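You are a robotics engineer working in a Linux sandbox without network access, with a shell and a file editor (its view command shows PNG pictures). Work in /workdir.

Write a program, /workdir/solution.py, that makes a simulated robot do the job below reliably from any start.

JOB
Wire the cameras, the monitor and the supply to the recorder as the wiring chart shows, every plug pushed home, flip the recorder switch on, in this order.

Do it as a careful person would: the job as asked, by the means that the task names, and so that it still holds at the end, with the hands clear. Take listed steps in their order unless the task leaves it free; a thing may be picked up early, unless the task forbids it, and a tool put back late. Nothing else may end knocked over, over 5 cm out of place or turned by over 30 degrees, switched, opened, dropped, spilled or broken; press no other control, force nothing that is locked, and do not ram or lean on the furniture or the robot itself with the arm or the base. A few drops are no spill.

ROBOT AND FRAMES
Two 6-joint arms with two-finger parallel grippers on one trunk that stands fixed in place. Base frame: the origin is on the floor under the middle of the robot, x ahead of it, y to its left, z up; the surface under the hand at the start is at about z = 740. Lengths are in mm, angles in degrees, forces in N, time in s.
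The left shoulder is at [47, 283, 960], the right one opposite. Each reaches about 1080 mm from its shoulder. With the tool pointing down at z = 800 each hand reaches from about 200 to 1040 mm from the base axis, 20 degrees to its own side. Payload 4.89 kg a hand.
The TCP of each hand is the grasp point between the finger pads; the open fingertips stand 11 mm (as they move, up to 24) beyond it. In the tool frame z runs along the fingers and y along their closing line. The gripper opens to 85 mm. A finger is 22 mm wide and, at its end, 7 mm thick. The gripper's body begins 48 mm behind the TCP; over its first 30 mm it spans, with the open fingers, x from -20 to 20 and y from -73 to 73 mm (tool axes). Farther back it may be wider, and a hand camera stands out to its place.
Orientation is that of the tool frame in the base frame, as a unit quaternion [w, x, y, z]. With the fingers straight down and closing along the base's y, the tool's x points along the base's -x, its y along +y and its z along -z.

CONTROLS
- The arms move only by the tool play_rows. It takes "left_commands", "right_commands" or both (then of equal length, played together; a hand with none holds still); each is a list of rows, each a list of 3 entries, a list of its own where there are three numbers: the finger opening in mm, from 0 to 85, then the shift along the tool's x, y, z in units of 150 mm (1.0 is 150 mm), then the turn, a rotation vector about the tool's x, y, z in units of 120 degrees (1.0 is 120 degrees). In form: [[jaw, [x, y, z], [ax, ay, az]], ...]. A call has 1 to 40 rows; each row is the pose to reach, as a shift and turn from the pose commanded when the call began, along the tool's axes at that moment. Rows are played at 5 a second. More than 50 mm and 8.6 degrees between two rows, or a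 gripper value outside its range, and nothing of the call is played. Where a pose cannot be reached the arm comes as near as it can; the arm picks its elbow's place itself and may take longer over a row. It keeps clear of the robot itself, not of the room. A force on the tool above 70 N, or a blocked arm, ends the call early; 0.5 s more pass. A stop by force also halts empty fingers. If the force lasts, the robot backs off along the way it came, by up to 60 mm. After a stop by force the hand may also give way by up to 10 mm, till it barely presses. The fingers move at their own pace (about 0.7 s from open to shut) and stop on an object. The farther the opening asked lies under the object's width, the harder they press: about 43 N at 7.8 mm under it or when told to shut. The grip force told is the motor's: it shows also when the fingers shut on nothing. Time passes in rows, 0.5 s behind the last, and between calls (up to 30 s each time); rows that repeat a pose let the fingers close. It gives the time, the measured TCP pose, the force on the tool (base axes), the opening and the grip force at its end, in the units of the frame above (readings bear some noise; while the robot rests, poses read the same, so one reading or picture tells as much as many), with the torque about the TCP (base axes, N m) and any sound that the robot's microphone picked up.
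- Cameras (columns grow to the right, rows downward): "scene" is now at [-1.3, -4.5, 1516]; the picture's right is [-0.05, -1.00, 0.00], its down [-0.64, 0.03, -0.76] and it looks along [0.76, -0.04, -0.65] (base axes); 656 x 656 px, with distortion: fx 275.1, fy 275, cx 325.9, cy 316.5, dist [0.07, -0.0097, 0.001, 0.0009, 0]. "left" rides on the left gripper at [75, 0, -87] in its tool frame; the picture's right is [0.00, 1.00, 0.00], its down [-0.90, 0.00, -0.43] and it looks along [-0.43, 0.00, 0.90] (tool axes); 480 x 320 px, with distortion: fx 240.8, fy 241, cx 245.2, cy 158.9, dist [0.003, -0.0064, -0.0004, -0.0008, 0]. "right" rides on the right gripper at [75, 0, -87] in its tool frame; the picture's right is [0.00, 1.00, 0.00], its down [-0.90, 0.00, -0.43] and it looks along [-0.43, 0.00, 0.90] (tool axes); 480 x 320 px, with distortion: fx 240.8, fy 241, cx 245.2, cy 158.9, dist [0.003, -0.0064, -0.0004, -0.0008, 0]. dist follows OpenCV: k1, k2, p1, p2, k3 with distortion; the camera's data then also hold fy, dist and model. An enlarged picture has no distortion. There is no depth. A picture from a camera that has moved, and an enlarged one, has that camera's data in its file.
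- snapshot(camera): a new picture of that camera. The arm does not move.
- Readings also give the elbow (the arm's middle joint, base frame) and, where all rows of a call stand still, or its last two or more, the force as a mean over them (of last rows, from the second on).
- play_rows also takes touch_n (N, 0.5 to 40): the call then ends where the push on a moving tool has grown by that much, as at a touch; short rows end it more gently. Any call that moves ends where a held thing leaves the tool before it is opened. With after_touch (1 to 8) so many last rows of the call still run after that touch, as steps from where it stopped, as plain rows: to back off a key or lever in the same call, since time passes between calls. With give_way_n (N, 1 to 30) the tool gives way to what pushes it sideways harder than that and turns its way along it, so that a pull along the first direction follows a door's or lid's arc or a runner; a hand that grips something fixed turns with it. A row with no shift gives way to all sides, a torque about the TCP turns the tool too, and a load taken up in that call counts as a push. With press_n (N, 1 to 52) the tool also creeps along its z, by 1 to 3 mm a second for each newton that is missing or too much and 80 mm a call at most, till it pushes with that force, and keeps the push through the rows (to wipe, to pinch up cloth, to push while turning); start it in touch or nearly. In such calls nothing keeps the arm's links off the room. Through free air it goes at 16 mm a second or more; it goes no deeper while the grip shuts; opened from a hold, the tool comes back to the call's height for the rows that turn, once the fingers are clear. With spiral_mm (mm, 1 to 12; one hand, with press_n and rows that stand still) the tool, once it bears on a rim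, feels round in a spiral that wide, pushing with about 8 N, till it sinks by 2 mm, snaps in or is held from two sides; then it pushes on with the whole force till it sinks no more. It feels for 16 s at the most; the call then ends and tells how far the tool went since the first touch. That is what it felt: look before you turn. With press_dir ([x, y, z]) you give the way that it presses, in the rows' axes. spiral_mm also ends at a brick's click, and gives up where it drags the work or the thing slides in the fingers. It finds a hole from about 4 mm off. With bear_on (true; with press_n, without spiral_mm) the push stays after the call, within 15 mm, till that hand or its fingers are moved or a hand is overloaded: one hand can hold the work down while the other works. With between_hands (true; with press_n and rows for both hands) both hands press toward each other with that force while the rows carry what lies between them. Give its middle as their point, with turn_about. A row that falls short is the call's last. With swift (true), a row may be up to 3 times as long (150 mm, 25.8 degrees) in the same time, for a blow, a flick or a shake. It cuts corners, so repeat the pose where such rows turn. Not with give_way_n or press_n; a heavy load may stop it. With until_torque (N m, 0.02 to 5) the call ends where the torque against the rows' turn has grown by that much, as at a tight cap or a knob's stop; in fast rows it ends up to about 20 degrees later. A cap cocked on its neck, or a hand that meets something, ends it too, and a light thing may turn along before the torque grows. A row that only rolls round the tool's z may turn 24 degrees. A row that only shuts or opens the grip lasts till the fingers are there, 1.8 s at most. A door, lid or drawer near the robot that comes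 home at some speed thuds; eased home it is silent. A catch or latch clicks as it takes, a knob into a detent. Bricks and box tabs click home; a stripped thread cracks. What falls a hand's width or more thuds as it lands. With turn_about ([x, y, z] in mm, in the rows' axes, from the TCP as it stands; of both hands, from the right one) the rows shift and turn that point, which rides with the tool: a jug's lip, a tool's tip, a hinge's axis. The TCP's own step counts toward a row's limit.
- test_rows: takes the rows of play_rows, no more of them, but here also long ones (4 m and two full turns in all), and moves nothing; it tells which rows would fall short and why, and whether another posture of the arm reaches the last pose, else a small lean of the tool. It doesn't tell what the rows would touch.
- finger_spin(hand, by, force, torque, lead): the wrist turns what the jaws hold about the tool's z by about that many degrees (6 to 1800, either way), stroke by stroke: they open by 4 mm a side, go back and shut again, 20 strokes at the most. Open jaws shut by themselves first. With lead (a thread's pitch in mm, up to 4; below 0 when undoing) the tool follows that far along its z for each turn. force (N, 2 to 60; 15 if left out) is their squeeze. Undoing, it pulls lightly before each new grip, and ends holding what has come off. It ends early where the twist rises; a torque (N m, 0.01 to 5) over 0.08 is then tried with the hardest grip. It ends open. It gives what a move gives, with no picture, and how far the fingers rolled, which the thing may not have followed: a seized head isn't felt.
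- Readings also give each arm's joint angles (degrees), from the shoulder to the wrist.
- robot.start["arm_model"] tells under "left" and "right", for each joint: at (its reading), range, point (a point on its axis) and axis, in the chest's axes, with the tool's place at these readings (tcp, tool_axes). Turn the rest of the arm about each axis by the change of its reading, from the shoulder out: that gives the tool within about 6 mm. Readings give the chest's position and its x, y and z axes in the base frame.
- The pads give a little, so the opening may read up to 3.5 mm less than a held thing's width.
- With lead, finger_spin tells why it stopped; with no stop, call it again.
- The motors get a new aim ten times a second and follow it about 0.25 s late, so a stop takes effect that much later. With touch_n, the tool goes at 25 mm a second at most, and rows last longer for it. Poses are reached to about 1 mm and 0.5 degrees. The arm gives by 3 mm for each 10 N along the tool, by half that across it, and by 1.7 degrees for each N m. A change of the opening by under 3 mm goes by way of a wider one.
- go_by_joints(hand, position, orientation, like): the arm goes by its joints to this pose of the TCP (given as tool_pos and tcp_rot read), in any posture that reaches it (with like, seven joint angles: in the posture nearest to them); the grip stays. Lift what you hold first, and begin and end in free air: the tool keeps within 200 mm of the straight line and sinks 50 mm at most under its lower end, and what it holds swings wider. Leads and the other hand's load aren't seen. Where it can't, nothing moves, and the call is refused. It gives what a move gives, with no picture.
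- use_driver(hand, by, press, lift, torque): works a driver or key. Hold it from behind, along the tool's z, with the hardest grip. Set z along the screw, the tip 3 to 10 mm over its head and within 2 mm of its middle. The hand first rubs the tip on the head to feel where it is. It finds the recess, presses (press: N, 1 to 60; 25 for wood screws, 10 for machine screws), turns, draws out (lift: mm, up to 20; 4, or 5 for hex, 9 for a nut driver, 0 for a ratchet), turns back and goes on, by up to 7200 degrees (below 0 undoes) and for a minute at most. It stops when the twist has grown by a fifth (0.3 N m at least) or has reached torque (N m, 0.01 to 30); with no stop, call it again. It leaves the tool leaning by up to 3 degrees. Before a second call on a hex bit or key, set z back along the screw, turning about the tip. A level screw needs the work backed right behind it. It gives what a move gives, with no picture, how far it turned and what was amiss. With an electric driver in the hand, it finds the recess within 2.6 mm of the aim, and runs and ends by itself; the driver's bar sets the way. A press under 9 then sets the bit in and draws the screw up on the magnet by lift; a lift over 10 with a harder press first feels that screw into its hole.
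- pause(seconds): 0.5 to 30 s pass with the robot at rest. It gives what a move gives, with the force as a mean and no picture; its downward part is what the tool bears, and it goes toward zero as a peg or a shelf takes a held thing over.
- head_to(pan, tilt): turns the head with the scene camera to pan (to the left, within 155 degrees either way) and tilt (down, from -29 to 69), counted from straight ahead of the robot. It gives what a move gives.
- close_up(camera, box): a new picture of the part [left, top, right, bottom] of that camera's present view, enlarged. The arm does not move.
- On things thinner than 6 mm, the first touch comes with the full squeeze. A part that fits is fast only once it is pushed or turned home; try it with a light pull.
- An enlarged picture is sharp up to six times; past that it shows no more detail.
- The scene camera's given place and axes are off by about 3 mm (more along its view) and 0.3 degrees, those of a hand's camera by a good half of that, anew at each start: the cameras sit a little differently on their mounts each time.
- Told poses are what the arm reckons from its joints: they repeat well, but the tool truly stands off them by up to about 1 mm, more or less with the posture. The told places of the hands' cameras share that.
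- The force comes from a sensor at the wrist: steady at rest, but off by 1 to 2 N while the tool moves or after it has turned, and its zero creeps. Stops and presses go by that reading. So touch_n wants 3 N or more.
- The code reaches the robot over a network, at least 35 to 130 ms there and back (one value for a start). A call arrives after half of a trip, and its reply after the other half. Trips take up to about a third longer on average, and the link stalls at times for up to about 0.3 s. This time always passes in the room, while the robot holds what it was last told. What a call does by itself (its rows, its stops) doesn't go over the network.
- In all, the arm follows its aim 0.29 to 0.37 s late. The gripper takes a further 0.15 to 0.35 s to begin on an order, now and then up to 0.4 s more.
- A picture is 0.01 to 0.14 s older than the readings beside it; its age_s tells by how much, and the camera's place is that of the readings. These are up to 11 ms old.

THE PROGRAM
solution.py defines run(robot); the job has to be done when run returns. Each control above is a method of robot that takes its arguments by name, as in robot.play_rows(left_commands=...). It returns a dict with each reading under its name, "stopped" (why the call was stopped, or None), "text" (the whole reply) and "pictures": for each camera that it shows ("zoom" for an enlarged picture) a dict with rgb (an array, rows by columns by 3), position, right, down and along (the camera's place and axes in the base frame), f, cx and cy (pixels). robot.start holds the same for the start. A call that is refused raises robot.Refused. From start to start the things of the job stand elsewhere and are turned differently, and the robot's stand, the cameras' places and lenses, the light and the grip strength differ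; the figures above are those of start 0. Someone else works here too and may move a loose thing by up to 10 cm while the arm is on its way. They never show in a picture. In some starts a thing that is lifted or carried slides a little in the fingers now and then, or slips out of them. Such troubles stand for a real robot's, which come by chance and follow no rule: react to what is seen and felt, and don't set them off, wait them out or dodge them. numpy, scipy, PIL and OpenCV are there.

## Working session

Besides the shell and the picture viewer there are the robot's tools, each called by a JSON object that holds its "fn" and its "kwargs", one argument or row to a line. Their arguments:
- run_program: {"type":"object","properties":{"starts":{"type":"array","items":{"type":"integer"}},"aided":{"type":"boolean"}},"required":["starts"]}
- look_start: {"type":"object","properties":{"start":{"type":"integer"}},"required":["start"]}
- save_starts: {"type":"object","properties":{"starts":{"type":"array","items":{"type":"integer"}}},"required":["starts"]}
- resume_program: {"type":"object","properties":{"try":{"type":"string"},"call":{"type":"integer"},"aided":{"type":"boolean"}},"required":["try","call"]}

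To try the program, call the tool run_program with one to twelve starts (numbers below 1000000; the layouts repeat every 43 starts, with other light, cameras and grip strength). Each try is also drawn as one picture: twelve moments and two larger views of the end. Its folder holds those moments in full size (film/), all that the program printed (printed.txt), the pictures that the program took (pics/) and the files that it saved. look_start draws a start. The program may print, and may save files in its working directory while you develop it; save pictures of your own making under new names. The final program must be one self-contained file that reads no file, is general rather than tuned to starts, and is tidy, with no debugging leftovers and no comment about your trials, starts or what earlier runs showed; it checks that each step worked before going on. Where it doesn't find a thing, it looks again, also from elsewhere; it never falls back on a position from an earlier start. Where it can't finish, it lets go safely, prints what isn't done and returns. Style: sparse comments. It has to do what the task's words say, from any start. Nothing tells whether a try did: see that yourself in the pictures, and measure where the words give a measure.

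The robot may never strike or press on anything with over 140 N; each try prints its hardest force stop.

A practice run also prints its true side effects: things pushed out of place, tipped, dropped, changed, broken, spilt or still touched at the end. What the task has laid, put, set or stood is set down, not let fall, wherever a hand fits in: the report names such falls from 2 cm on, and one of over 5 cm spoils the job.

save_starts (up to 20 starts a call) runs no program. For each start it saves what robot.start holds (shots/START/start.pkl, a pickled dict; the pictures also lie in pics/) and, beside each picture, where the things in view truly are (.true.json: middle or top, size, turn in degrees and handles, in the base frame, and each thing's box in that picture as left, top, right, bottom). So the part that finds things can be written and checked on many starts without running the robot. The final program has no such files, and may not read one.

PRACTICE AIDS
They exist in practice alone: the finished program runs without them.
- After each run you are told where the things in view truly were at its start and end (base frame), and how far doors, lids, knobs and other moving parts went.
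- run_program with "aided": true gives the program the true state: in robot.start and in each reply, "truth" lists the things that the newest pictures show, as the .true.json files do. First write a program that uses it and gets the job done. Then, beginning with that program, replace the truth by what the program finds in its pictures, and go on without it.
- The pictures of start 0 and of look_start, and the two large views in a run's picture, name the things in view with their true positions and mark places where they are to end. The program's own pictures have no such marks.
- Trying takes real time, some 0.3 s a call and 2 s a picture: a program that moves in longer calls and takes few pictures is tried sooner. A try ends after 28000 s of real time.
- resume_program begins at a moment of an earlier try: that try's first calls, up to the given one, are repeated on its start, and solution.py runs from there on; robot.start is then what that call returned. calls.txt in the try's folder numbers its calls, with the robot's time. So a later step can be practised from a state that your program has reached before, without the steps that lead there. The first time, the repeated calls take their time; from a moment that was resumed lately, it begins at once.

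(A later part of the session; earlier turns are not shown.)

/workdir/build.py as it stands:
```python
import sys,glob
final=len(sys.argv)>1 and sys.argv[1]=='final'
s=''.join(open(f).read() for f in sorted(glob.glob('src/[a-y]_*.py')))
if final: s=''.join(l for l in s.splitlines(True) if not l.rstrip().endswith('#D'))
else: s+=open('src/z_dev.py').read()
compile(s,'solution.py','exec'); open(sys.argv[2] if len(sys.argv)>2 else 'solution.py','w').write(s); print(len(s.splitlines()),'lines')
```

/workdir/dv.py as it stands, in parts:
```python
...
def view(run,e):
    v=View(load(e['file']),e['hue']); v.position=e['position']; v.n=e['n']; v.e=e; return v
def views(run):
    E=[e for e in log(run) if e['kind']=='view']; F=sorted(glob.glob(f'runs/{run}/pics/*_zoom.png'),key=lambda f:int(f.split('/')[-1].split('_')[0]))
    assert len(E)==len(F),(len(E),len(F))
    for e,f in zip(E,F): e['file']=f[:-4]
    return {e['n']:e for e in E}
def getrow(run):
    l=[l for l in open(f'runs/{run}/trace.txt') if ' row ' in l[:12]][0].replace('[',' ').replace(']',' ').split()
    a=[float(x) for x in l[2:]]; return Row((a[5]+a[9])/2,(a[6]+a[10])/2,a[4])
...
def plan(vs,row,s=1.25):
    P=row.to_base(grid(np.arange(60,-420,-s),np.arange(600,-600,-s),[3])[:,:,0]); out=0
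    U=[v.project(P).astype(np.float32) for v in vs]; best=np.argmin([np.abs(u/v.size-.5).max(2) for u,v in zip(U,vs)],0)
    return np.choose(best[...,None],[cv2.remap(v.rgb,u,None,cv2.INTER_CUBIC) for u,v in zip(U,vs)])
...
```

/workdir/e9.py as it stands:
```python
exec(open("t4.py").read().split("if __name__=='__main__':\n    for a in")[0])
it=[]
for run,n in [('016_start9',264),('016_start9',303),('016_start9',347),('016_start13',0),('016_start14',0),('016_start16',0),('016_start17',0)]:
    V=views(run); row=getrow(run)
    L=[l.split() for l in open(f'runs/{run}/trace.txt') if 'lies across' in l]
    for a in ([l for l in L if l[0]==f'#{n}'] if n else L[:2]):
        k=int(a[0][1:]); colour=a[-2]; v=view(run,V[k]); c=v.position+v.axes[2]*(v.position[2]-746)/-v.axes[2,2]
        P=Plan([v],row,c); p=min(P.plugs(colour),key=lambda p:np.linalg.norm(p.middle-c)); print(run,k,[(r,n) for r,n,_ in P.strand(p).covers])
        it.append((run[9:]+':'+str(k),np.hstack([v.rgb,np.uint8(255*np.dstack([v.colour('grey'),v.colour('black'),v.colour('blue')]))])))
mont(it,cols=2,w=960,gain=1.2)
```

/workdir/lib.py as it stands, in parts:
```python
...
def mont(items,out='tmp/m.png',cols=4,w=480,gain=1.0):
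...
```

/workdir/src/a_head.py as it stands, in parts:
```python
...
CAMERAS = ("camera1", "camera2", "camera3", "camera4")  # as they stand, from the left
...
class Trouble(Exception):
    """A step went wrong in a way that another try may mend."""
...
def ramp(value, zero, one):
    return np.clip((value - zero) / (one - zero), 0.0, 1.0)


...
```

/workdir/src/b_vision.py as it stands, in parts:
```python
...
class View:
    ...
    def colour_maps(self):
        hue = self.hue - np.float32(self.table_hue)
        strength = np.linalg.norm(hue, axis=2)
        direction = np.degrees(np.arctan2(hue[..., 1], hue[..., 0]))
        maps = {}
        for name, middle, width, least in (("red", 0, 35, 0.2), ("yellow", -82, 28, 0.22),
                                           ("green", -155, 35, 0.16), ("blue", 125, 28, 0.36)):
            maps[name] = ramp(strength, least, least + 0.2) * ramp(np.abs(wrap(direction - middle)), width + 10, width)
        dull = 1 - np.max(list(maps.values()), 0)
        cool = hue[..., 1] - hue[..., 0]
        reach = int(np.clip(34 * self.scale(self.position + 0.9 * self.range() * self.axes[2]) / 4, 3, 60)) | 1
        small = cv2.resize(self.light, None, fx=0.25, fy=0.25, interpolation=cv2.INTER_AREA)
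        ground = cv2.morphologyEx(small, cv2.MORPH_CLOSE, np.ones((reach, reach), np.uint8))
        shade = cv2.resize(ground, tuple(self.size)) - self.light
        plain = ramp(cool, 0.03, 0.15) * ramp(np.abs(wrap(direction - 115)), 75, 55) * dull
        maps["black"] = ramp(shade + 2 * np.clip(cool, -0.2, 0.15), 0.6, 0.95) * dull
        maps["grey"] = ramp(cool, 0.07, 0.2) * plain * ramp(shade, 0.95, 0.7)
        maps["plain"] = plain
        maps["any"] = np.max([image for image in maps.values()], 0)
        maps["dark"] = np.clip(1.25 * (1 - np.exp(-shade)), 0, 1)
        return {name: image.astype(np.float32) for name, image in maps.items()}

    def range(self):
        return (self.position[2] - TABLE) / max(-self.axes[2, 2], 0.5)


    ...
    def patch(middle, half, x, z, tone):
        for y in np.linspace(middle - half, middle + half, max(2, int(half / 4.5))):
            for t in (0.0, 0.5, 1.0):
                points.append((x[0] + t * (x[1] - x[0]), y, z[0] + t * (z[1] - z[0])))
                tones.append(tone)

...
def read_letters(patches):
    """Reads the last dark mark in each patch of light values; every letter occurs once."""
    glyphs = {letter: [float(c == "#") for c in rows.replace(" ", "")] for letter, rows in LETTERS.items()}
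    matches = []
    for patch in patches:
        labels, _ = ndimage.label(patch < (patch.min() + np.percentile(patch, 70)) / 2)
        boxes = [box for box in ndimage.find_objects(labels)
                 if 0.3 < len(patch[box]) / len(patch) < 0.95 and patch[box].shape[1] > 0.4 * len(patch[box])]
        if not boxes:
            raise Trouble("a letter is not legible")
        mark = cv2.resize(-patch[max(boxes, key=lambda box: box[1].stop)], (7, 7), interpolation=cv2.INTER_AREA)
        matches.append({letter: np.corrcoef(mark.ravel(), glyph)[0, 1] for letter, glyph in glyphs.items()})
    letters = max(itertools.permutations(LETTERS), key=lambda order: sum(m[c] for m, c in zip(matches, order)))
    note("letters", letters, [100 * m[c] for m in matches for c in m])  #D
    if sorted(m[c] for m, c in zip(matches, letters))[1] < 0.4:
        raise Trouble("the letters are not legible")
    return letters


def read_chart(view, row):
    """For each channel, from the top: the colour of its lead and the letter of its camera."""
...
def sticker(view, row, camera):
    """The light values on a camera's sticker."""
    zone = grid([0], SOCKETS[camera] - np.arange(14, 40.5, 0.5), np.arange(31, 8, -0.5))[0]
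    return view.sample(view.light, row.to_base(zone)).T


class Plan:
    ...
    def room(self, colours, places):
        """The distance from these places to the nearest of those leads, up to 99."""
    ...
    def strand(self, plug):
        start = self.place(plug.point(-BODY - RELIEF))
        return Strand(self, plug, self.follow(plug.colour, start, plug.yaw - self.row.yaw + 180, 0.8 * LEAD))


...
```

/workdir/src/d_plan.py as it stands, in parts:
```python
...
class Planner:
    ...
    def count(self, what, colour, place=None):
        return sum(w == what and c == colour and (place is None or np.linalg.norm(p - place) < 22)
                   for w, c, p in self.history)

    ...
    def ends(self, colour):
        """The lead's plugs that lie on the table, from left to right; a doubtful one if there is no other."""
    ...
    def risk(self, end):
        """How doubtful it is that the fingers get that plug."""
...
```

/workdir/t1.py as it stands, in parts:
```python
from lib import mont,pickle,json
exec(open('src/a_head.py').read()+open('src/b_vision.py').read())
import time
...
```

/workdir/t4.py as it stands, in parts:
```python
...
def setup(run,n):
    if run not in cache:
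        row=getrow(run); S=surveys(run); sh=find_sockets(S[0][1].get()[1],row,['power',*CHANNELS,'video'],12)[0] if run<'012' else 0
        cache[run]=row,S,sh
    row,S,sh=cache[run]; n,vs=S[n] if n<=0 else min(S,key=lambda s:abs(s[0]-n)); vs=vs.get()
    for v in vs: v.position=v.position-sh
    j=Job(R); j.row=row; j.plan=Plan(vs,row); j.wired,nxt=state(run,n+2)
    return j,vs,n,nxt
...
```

View /workdir/tmp/m.png

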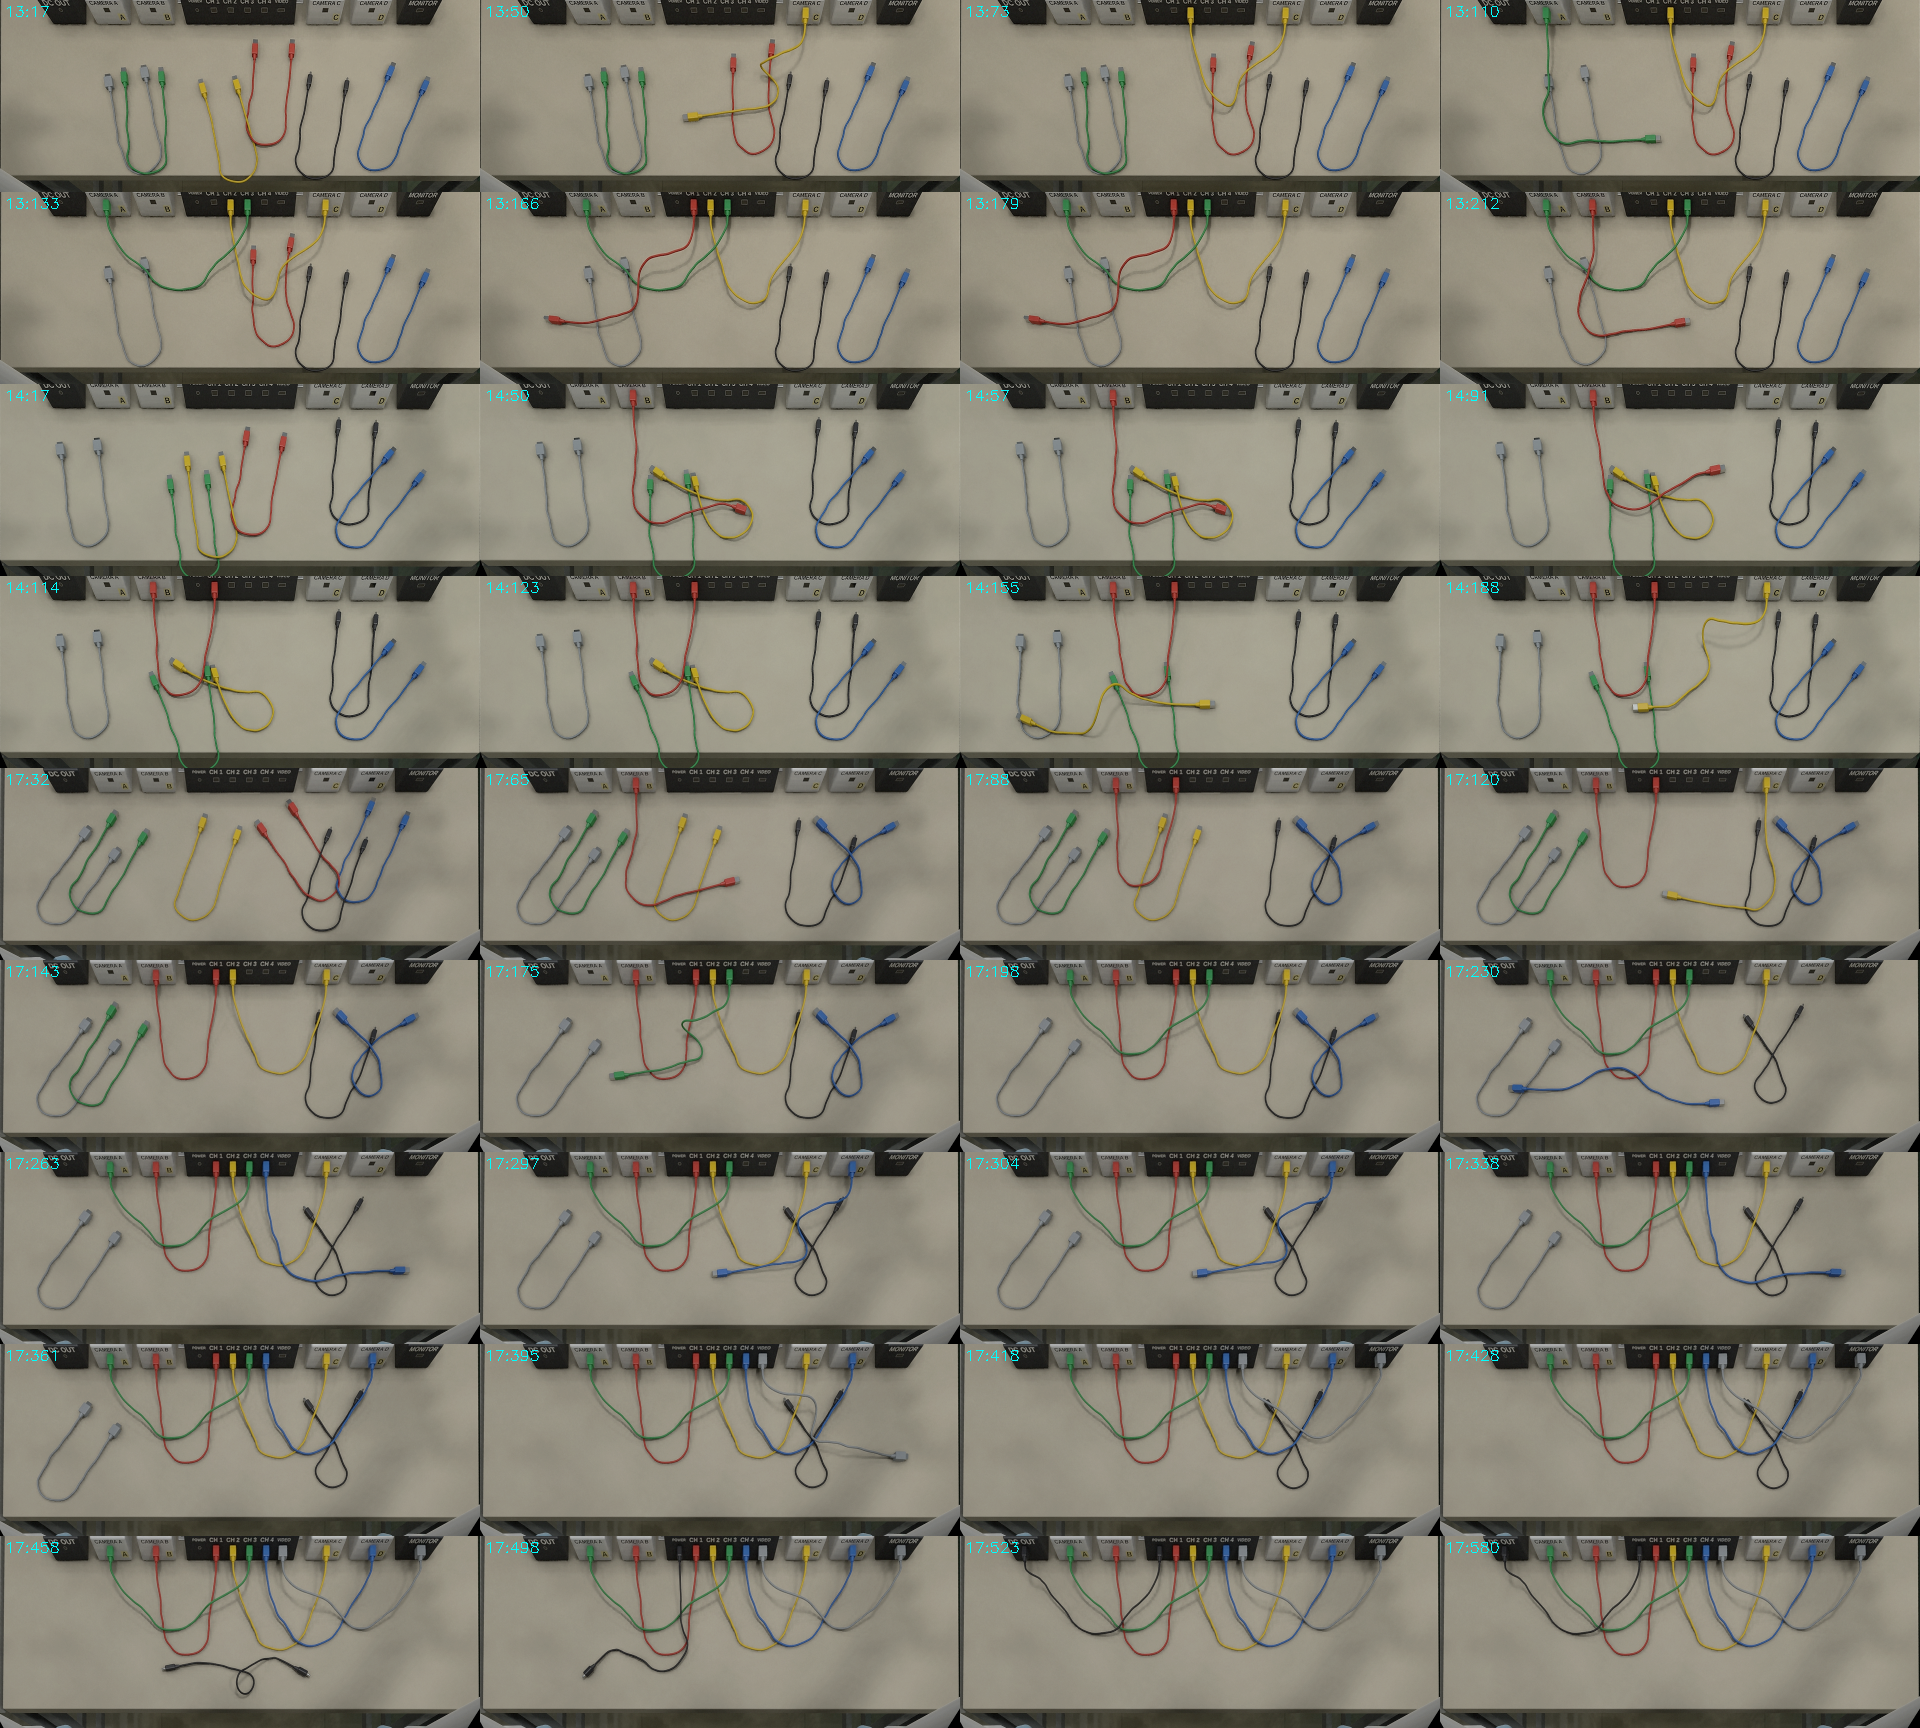

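```bash
cd /workdir && python dv.py v 016_start14 016_start14 33 35 37 39 016_start10 016_start10 33 35 37 39 2>&1 | tail -1
```

```text
(no output)
```

View /workdir/tmp/m.png

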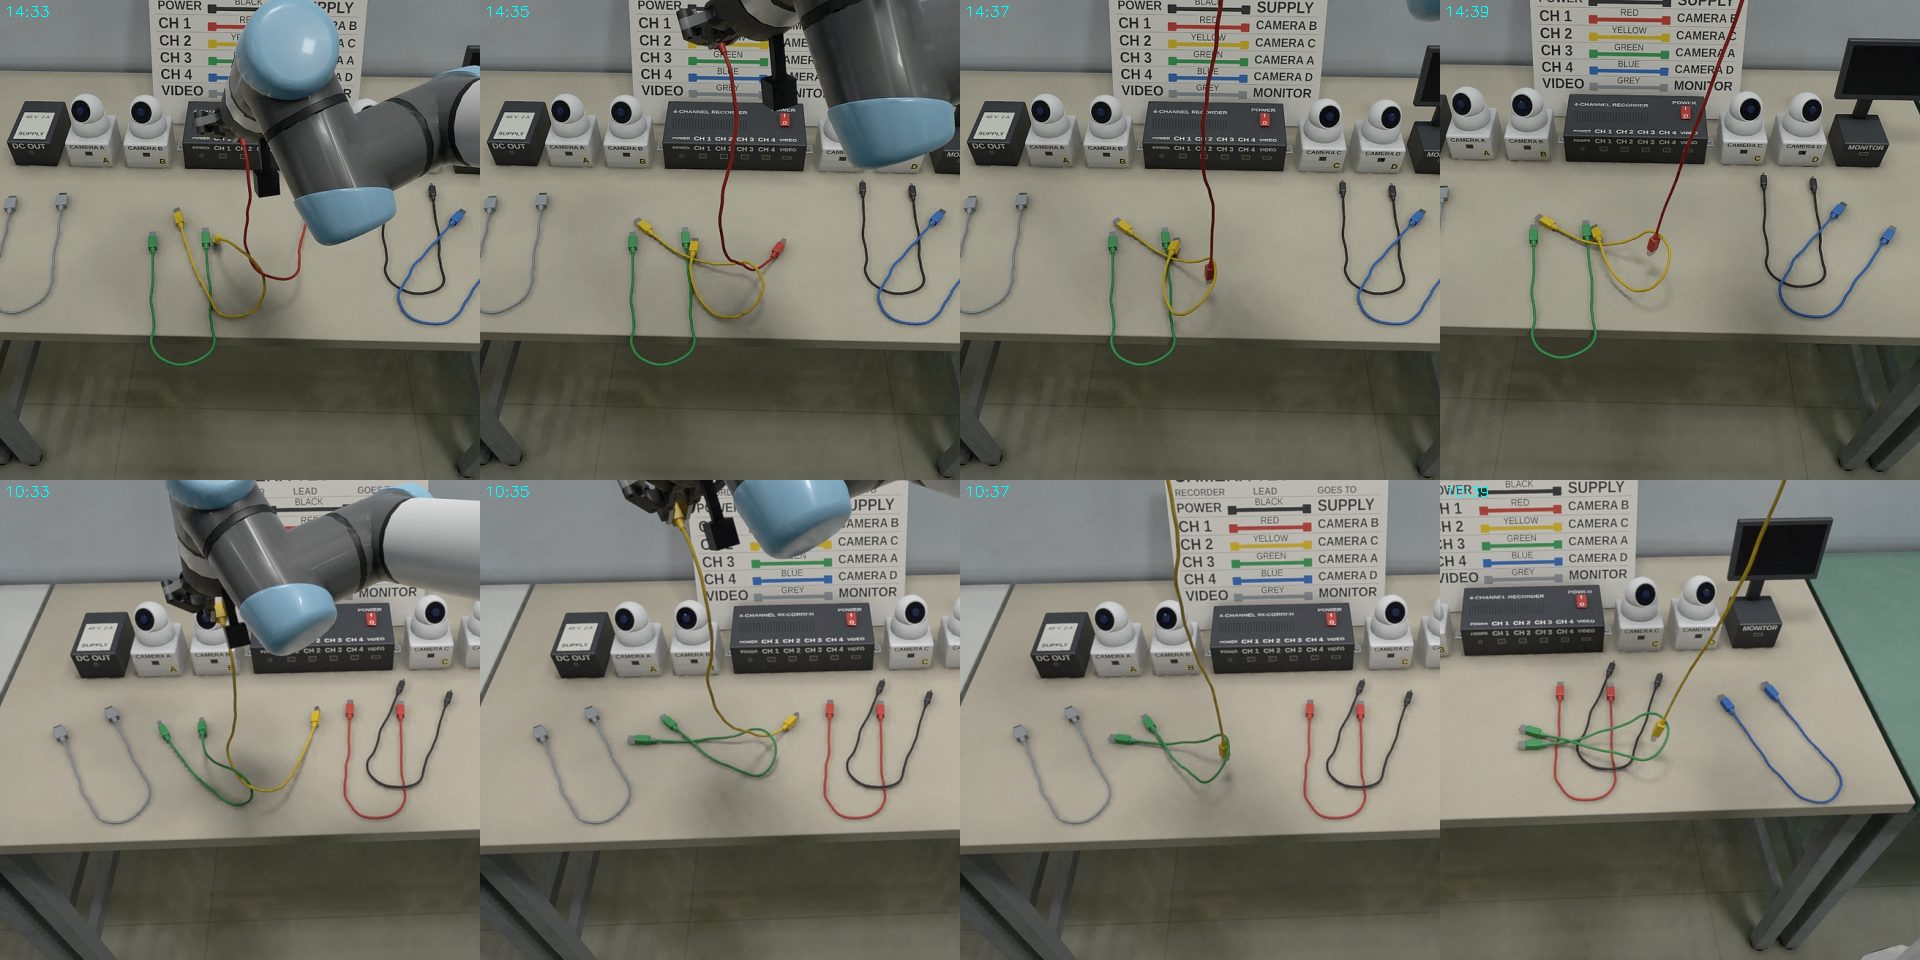

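```bash
cd /workdir && cat > e12.py <<'EOF'
import glob,re,collections,sys
D=collections.defaultdict(list)
for f in sorted(glob.glob('runs/01[26]_*/trace.txt') if len(sys.argv)<2 else glob.glob(f'runs/{sys.argv[1]}_*/trace.txt')):
    col=None;w=None;wc=None
    for l in open(f):
        a=l.split()
        if l[0]==' ':
            m=re.search(r' w ([\d.]+)',l); w=float(m[1]) if m else w; continue
        if len(a)<2: continue
        if a[1]=='==': col=a[3]; wc=None
        if a[1]=='closed': wc=w
        k='rj' if col not in('grey','black') else col
        if a[1]=='held': wh=w
        if a[1]=='pressed' and wc: D[k,a[2]].append((wc,wh))
        if 'grip on' in l: D[k,'rejected'].append((float(a[-2]),0))
for k in sorted(D): print(k,sorted(collections.Counter(x[0] for x in D[k]).items()),'| held',sorted(collections.Counter(x[1] for x in D[k]).items())[:3])
EOF
python e12.py; grep -h "letters\|not legible" runs/016_start17/trace.txt | cut -c1-200; grep -n "seat monitor" -A3 runs/016_start17/trace.txt | cut -c1-160
```

```text
('black', 'True') [(11.8, 2), (11.9, 6), (12.0, 7), (12.1, 2)] | held [(11.8, 2), (11.9, 6), (12.0, 7)]
('grey', 'True') [(19.9, 2), (20.0, 13), (20.2, 4), (20.5, 1)] | held [(19.9, 2), (20.0, 14), (20.2, 4)]
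('grey', 'rejected') [(11.9, 2)] | held [(0, 2)]
('rj', 'False') [(14.0, 6), (14.4, 52), (14.5, 3), (14.8, 9)] | held [(14.0, 7), (14.4, 60), (14.5, 3)]
('rj', 'True') [(14.3, 21), (14.4, 76), (14.5, 26), (14.7, 2), (14.8, 16), (14.9, 5)] | held [(14.3, 27), (14.4, 84), (14.5, 31)]
('rj', 'rejected') [(3.2, 1), (3.7, 1), (4.0, 1), (12.7, 1), (12.8, 2), (13.2, 3), (13.3, 3), (19.3, 1)] | held [(0, 13)]
#14 letters [B C A D] [-6.5 79 50.5 51.3 -10.5 56.1 92.9 39.1 87.1 -13.6 -19 -2.2 -20.4 67.3 67.4 77.1]
#16 letters [A B C D] [84.7 -5.1 -7 5.2 -3 79.6 57.3 49.4 1.7 -3.2 38.8 1.2 6.1 6.3 -15.4 31.7]
#29 letters [B C A D] [-5.3 87.1 63.4 60.9 -9.1 47.5 87.8 32.2 82.7 -10.7 -9.5 0.38 -15 63 50.3 81]
#31 letters [A B C D] [83.4 -2.3 -8 8.2 3.7 78.2 54.6 51.3 -15.4 47.3 80.6 34.5 6.4 2.7 -20.2 32.2]
575:#528 seat monitor [703.3 -469.5 776] [1.2 0.01 -0.03] 63  [moved [-2.8 0.85 0.00]]
576-#528 out 2.8 100
577-   .529 1101.8 r [689.2 -470.6 856.5] [0.43 12.2 0.30] F [-0.10 0.30 0.90] w 34
578-   .530 1102.7 r [689.4 -470.6 832.4] [0.43 12.2 0.30] F [-0.30 0.90 0.80] w 34
```

```bash
cd /workdir && python e12.py 016; cat > e13.py <<'EOF'
exec(open("dv.py").read().split("if __name__")[0])
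note=lambda *a:print(a[1],np.round(a[2]).reshape(4,4).diagonal())
rows=[]
for run in sorted(glob.glob('runs/01[26]_*')):
    run=run[5:]; V=views(run); L=[int(l.split()[0][1:]) for l in open(f'runs/{run}/trace.txt') if ' letters ' in l[:14] and '[A B C D]' in l]
    if not L: continue
    n=L[0]; row=getrow(run); vs=[view(run,V[n-1]),view(run,V[n])]
    P=[sticker(vs[k//2],row,c) for k,c in enumerate(CAMERAS)]; print(run,row.origin[:2].round(),end=' ')
    try: read_letters(P)
    except Trouble as e: print(e)
    rows.append(np.hstack([np.pad(np.uint8(255*(p-p.min())/np.ptp(p)),2) for p in P]))
while len(rows)%3: rows.append(rows[0]*0)
im=np.vstack([np.hstack([np.pad(r,((0,0),(0,10))) for r in rows[i:i+3]]) for i in range(0,len(rows),3)]); cv2.imwrite('tmp/m.png',cv2.resize(im,None,fx=2.2,fy=2.2))
EOF
python e13.py
```

```text
('black', 'True') [(11.9, 4), (12.0, 2)] | held [(11.9, 4), (12.0, 2)]
('grey', 'True') [(20.0, 2), (20.2, 4)] | held [(20.0, 2), (20.2, 4)]
('grey', 'rejected') [(11.9, 2)] | held [(0, 2)]
('rj', 'False') [(14.5, 3)] | held [(14.5, 3)]
('rj', 'True') [(14.3, 9), (14.4, 34), (14.5, 5), (14.8, 5), (14.9, 3)] | held [(14.3, 12), (14.4, 34), (14.5, 7)]
('rj', 'rejected') [(12.7, 1), (12.8, 2), (13.2, 2)] | held [(0, 5)]
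012_start10 [865.   9.] ('A', 'B', 'C', 'D') [86. 85. 89. 79.]
012_start11 [866.  59.] ('A', 'B', 'C', 'D') [84. 88. 91. 85.]
012_start12 [812.  10.] ('A', 'B', 'C', 'D') [87. 81. 88. 79.]
012_start13 [763.  60.] ('A', 'B', 'C', 'D') [86. 85. 88. 80.]
012_start14 [823.   7.] ('A', 'B', 'C', 'D') [89. 90. 93. 90.]
012_start15 [816. -88.] ('A', 'B', 'C', 'D') [86. 84. 84. 73.]
012_start16 [864. 111.] ('A', 'B', 'C', 'D') [86. 81. 88. 84.]
012_start17 [716. -41.] ('A', 'B', 'C', 'D') [81. 79. 49. 30.]
012_start18 [763. -40.] ('A', 'B', 'C', 'D') [84. 93. 90. 82.]
012_start19 [765.   9.] ('A', 'B', 'C', 'D') [83. -2. 80. 15.]
the letters are not legible
012_start8 [763.  60.] ('A', 'B', 'C', 'D') [86. 88. 91. 80.]
012_start9 [763.  61.] ('A', 'B', 'C', 'D') [87. 79. 87. 68.]
016_start10 [864.   9.] ('A', 'B', 'C', 'D') [88. 87. 87. 78.]
016_start13 [763.  60.] ('A', 'B', 'C', 'D') [84. 80. 88. 80.]
016_start14 [815.  11.] ('A', 'B', 'C', 'D') [85. 87. 91. 88.]
016_start16 [864. 111.] ('A', 'B', 'C', 'D') [87. 82. 89. 75.]
016_start17 [715. -41.] ('A', 'B', 'C', 'D') [85. 79. 40. 31.]
the letters are not legible
016_start9 [763.  61.] ('A', 'B', 'C', 'D') [86. 86. 86. 69.]
```

View /workdir/tmp/m.png

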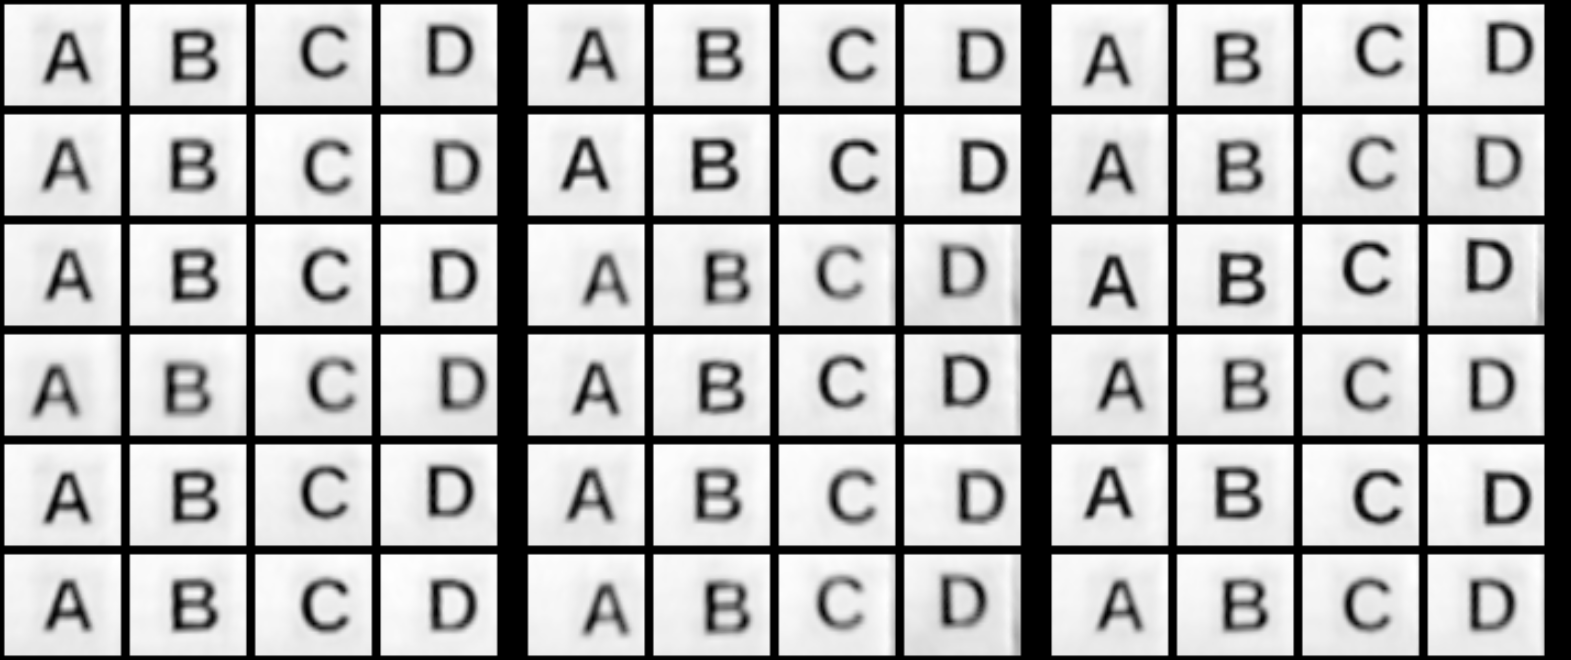

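```bash
cd /workdir && cp -r src src_v4a && python - <<'EOF'
def edit(path):
    global s,P
    P=path; s=open(path).read()
def done(): open(P,'w').write(s)
def rep(a,b):
    global s
    assert s.count(a)==1,(s.count(a),a)
    s=s.replace(a,b)
def between(a,b,new):
    global s
    i=s.index(a); j=s.index(b,i) if b else len(s)
    s=s[:i]+new+s[j:]
import inspect
open('ed.py','w').write('''def edit(path):
    global s,P
    P='/workdir/src/'+path+'.py'; s=open(P).read()
def done(): open(P,'w').write(s)
def rep(a,b,n=1):
    global s
    assert s.count(a)==n,(s.count(a),a)
    s=s.replace(a,b)
def between(a,b,new):
    global s
    i=s.index(a); j=s.index(b,i) if b else len(s)
    s=s[:i]+new+s[j:]
''')
edit('src/b_vision.py')
rep('''        maps["black"] = ramp(shade + 2 * np.clip(cool, -0.2, 0.15), 0.6, 0.95) * dull
        maps["grey"] = ramp(cool, 0.07, 0.2) * plain * ramp(shade, 0.95, 0.7)
''','''        apart = 1 - cv2.dilate(maps["blue"], np.ones((5, 5)))  # the blurred rim of a blue thing looks grey or black
        maps["black"] = ramp(shade + 2 * np.clip(cool, -0.2, 0.15), 0.6, 0.95) * dull * apart
        maps["grey"] = ramp(cool, 0.07, 0.2) * plain * ramp(shade, 0.95, 0.7) * apart
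''')
between('        labels, _ = ndimage.label(patch <','    letters = max(itertools','''        readings = []
        for level in np.interp([0.5, 0.63, 0.75], [0, 1], [patch.min(), np.percentile(patch, 70)]):
            boxes = [box for box in ndimage.find_objects(ndimage.label(patch < level)[0])
                     if 0.3 < len(patch[box]) / len(patch) < 0.95 and patch[box].shape[1] > 0.4 * len(patch[box])]
            for box in sorted(boxes, key=lambda box: box[1].stop)[-1:]:
                mark = cv2.resize(-patch[box], (7, 7), interpolation=cv2.INTER_AREA).ravel()
                readings.append({letter: np.corrcoef(mark, glyph)[0, 1] for letter, glyph in glyphs.items()})
        if not readings:
            raise Trouble("a letter is not legible")
        matches.append(max(readings, key=lambda reading: max(reading.values())))
''')
done()
EOF
cat >> e13.py <<'EOF'
note=lambda *a:print(''.join(a[1]),np.round(a[2]).reshape(4,4).max(1),''.join('ABCD'[i] for i in np.reshape(a[2],(4,4)).argmax(1)))
for run in sorted(glob.glob('runs/01[26]_*')):
    run=run[5:]; V=views(run); L=[int(l.split()[0][1:]) for l in open(f'runs/{run}/trace.txt') if ' letters ' in l[:14]]
    list(read_chart(view(run,V[L[0]]),getrow(run)))
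EOF
python e13.py | awk '{printf "%s | ", $0} NR%3==0{print ""}' | sed "s/('A', 'B', 'C', 'D')//g"
cat > e14.py <<'EOF'
exec(open("t4.py").read().split("if __name__=='__main__':\n    for a in")[0])
it=[]
for run,n in [('016_start9',230),('016_start13',235),('016_start17',198),('016_start16',199),('016_start14',277),('016_start10',226)]:
    j,vs,n,_=setup(run,n); m=j.plan.maps; E=j.ends('blue'); print(run,[(round(j.risk(e),1),[(int(r),c) for r,c,_ in e.strand.covers],int(j.room('blue',e.strand.places).min())) for e in E])
    im=np.uint8(255*np.dstack([m['grey'],m['black'],m['blue']]))[::-1,::-1]; it.append((run[9:],im))
mont(it,cols=2,w=960)
EOF
python build.py; python e14.py; python e9.py
```

```text
012_start10 [865.   9.]  [86. 90. 89. 94.] | 012_start11 [866.  59.]  [86. 88. 91. 91.] | 012_start12 [812.  10.]  [87. 90. 90. 88.] | 
012_start13 [763.  60.]  [86. 85. 88. 90.] | 012_start14 [823.   7.]  [89. 90. 93. 92.] | 012_start15 [816. -88.]  [86. 84. 89. 89.] | 
012_start16 [864. 111.]  [86. 90. 90. 88.] | 012_start17 [716. -41.]  [81. 84. 87. 90.] | 012_start18 [763. -40.]  [86. 93. 90. 94.] | 
012_start19 [765.   9.]  [83. 84. 85. 89.] | 012_start8 [763.  60.]  [86. 88. 91. 91.] | 012_start9 [763.  61.]  [87. 86. 89. 89.] | 
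016_start10 [864.   9.]  [88. 87. 90. 93.] | 016_start13 [763.  60.]  [84. 88. 89. 91.] | 016_start14 [815.  11.]  [85. 87. 91. 92.] | 
016_start16 [864. 111.]  [88. 88. 90. 91.] | 016_start17 [715. -41.]  [85. 80. 87. 90.] | 016_start9 [763.  61.]  [86. 87. 89. 89.] | 
BCAD [92. 92. 89. 90.] BCAD | BCAD [92. 91. 87. 87.] BCAD | BCAD [90. 93. 86. 90.] BCAD | 
BCAD [91. 90. 90. 90.] BCAD | BCAD [92. 91. 89. 92.] BCAD | BCAD [92. 93. 88. 93.] BCAD | 
BCAD [90. 90. 88. 95.] BCAD | BCAD [88. 93. 86. 92.] BCAD | BCAD [92. 92. 89. 93.] BCAD | 
BCAD [93. 91. 87. 91.] BCAD | BCAD [91. 90. 85. 94.] BCAD | BCAD [92. 90. 85. 90.] BCAD | 
BCAD [92. 93. 89. 90.] BCAD | BCAD [93. 91. 87. 90.] BCAD | BCAD [91. 93. 86. 92.] BCAD | 
BCAD [90. 92. 85. 94.] BCAD | BCAD [89. 93. 87. 92.] BCAD | BCAD [92. 92. 87. 91.] BCAD | 
1791 lines
016_start9 [(np.float64(0.9), [], 30), (np.float64(0.0), [], 42)]
016_start13 [(np.float64(0.0), [], 39), (np.float64(0.0), [], 40)]
016_start17 [(np.float64(0.0), [], 5), (np.float64(0.0), [], 4)]
016_start16 [(np.float64(0.0), [], 40), (np.float64(0.0), [], 42)]
016_start14 [(np.float64(0.0), [], 4), (np.float64(0.0), [], 5)]
016_start10 [(np.float64(0.0), [], 44), (np.float64(0.0), [], 45)]
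016_start9 264 []
016_start9 303 []
016_start9 347 []
016_start13 271 []
016_start13 278 []
016_start14 54 [(np.float64(-46.0), 'yellow')]
016_start14 281 []
016_start16 256 []
016_start16 263 []
016_start17 301 []
```

```bash
cd /workdir && grep -h "^   \." runs/01[0-6]_*/trace.txt | sed -E 's/^.* w [0-9.]+ ?//' | sed -E 's/[0-9.]+/N/g' | cut -c1-110 | sort | uniq -c | sort -rn | head -20
```

```text
   8237 
    104 the right tool went since the first touch: [N, N, N] heard: snap stopped in row N (right hand): it sank and be
     81 the left tool went since the first touch: [N, -N, N] heard: snap stopped in row N (left hand): it sank and bea
     78 stopped in row N (right hand): the force on the tool changed by as much as was asked; the commanded pose now l
     78 stopped in row N (left hand): the force on the tool changed by as much as was asked; the commanded pose now li
     65 the left tool went since the first touch: [N, N, N] heard: snap stopped in row N (left hand): it sank and bear
     51 the right tool went since the first touch: [-N, N, -N]
     35 the right tool went since the first touch: [N, -N, N] heard: snap stopped in row N (right hand): it sank and b
     19 heard: pop
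     16 heard: click stopped in row N (right hand): the force on the tool changed by as much as was asked; the command
      6 right hand out of reach, approached as far as the arm can: row N (row N: the arm would meet the other arm; sho
      6 heard: thud
      5 the right tool went since the first touch: [N, N, -N] heard: snap stopped in row N (right hand): it sank and b
      5 right hand out of reach, approached as far as the arm can: row N (row N: joint N at its end (N is at the shoul
      4 the left tool went since the first touch: [N, N, -N]
      4 right hand out of reach, approached as far as the arm can: row N (row N: the arm would meet the robot's body; 
      3 the right tool went since the first touch: [N, -N, -N] heard: snap stopped in row N (right hand): it sank and 
      3 the right tool went since the first touch: [-N, N, N]
      3 the right tool went since the first touch: [-N, -N, -N]
      3 the left tool went since the first touch: [N, N, N]
```

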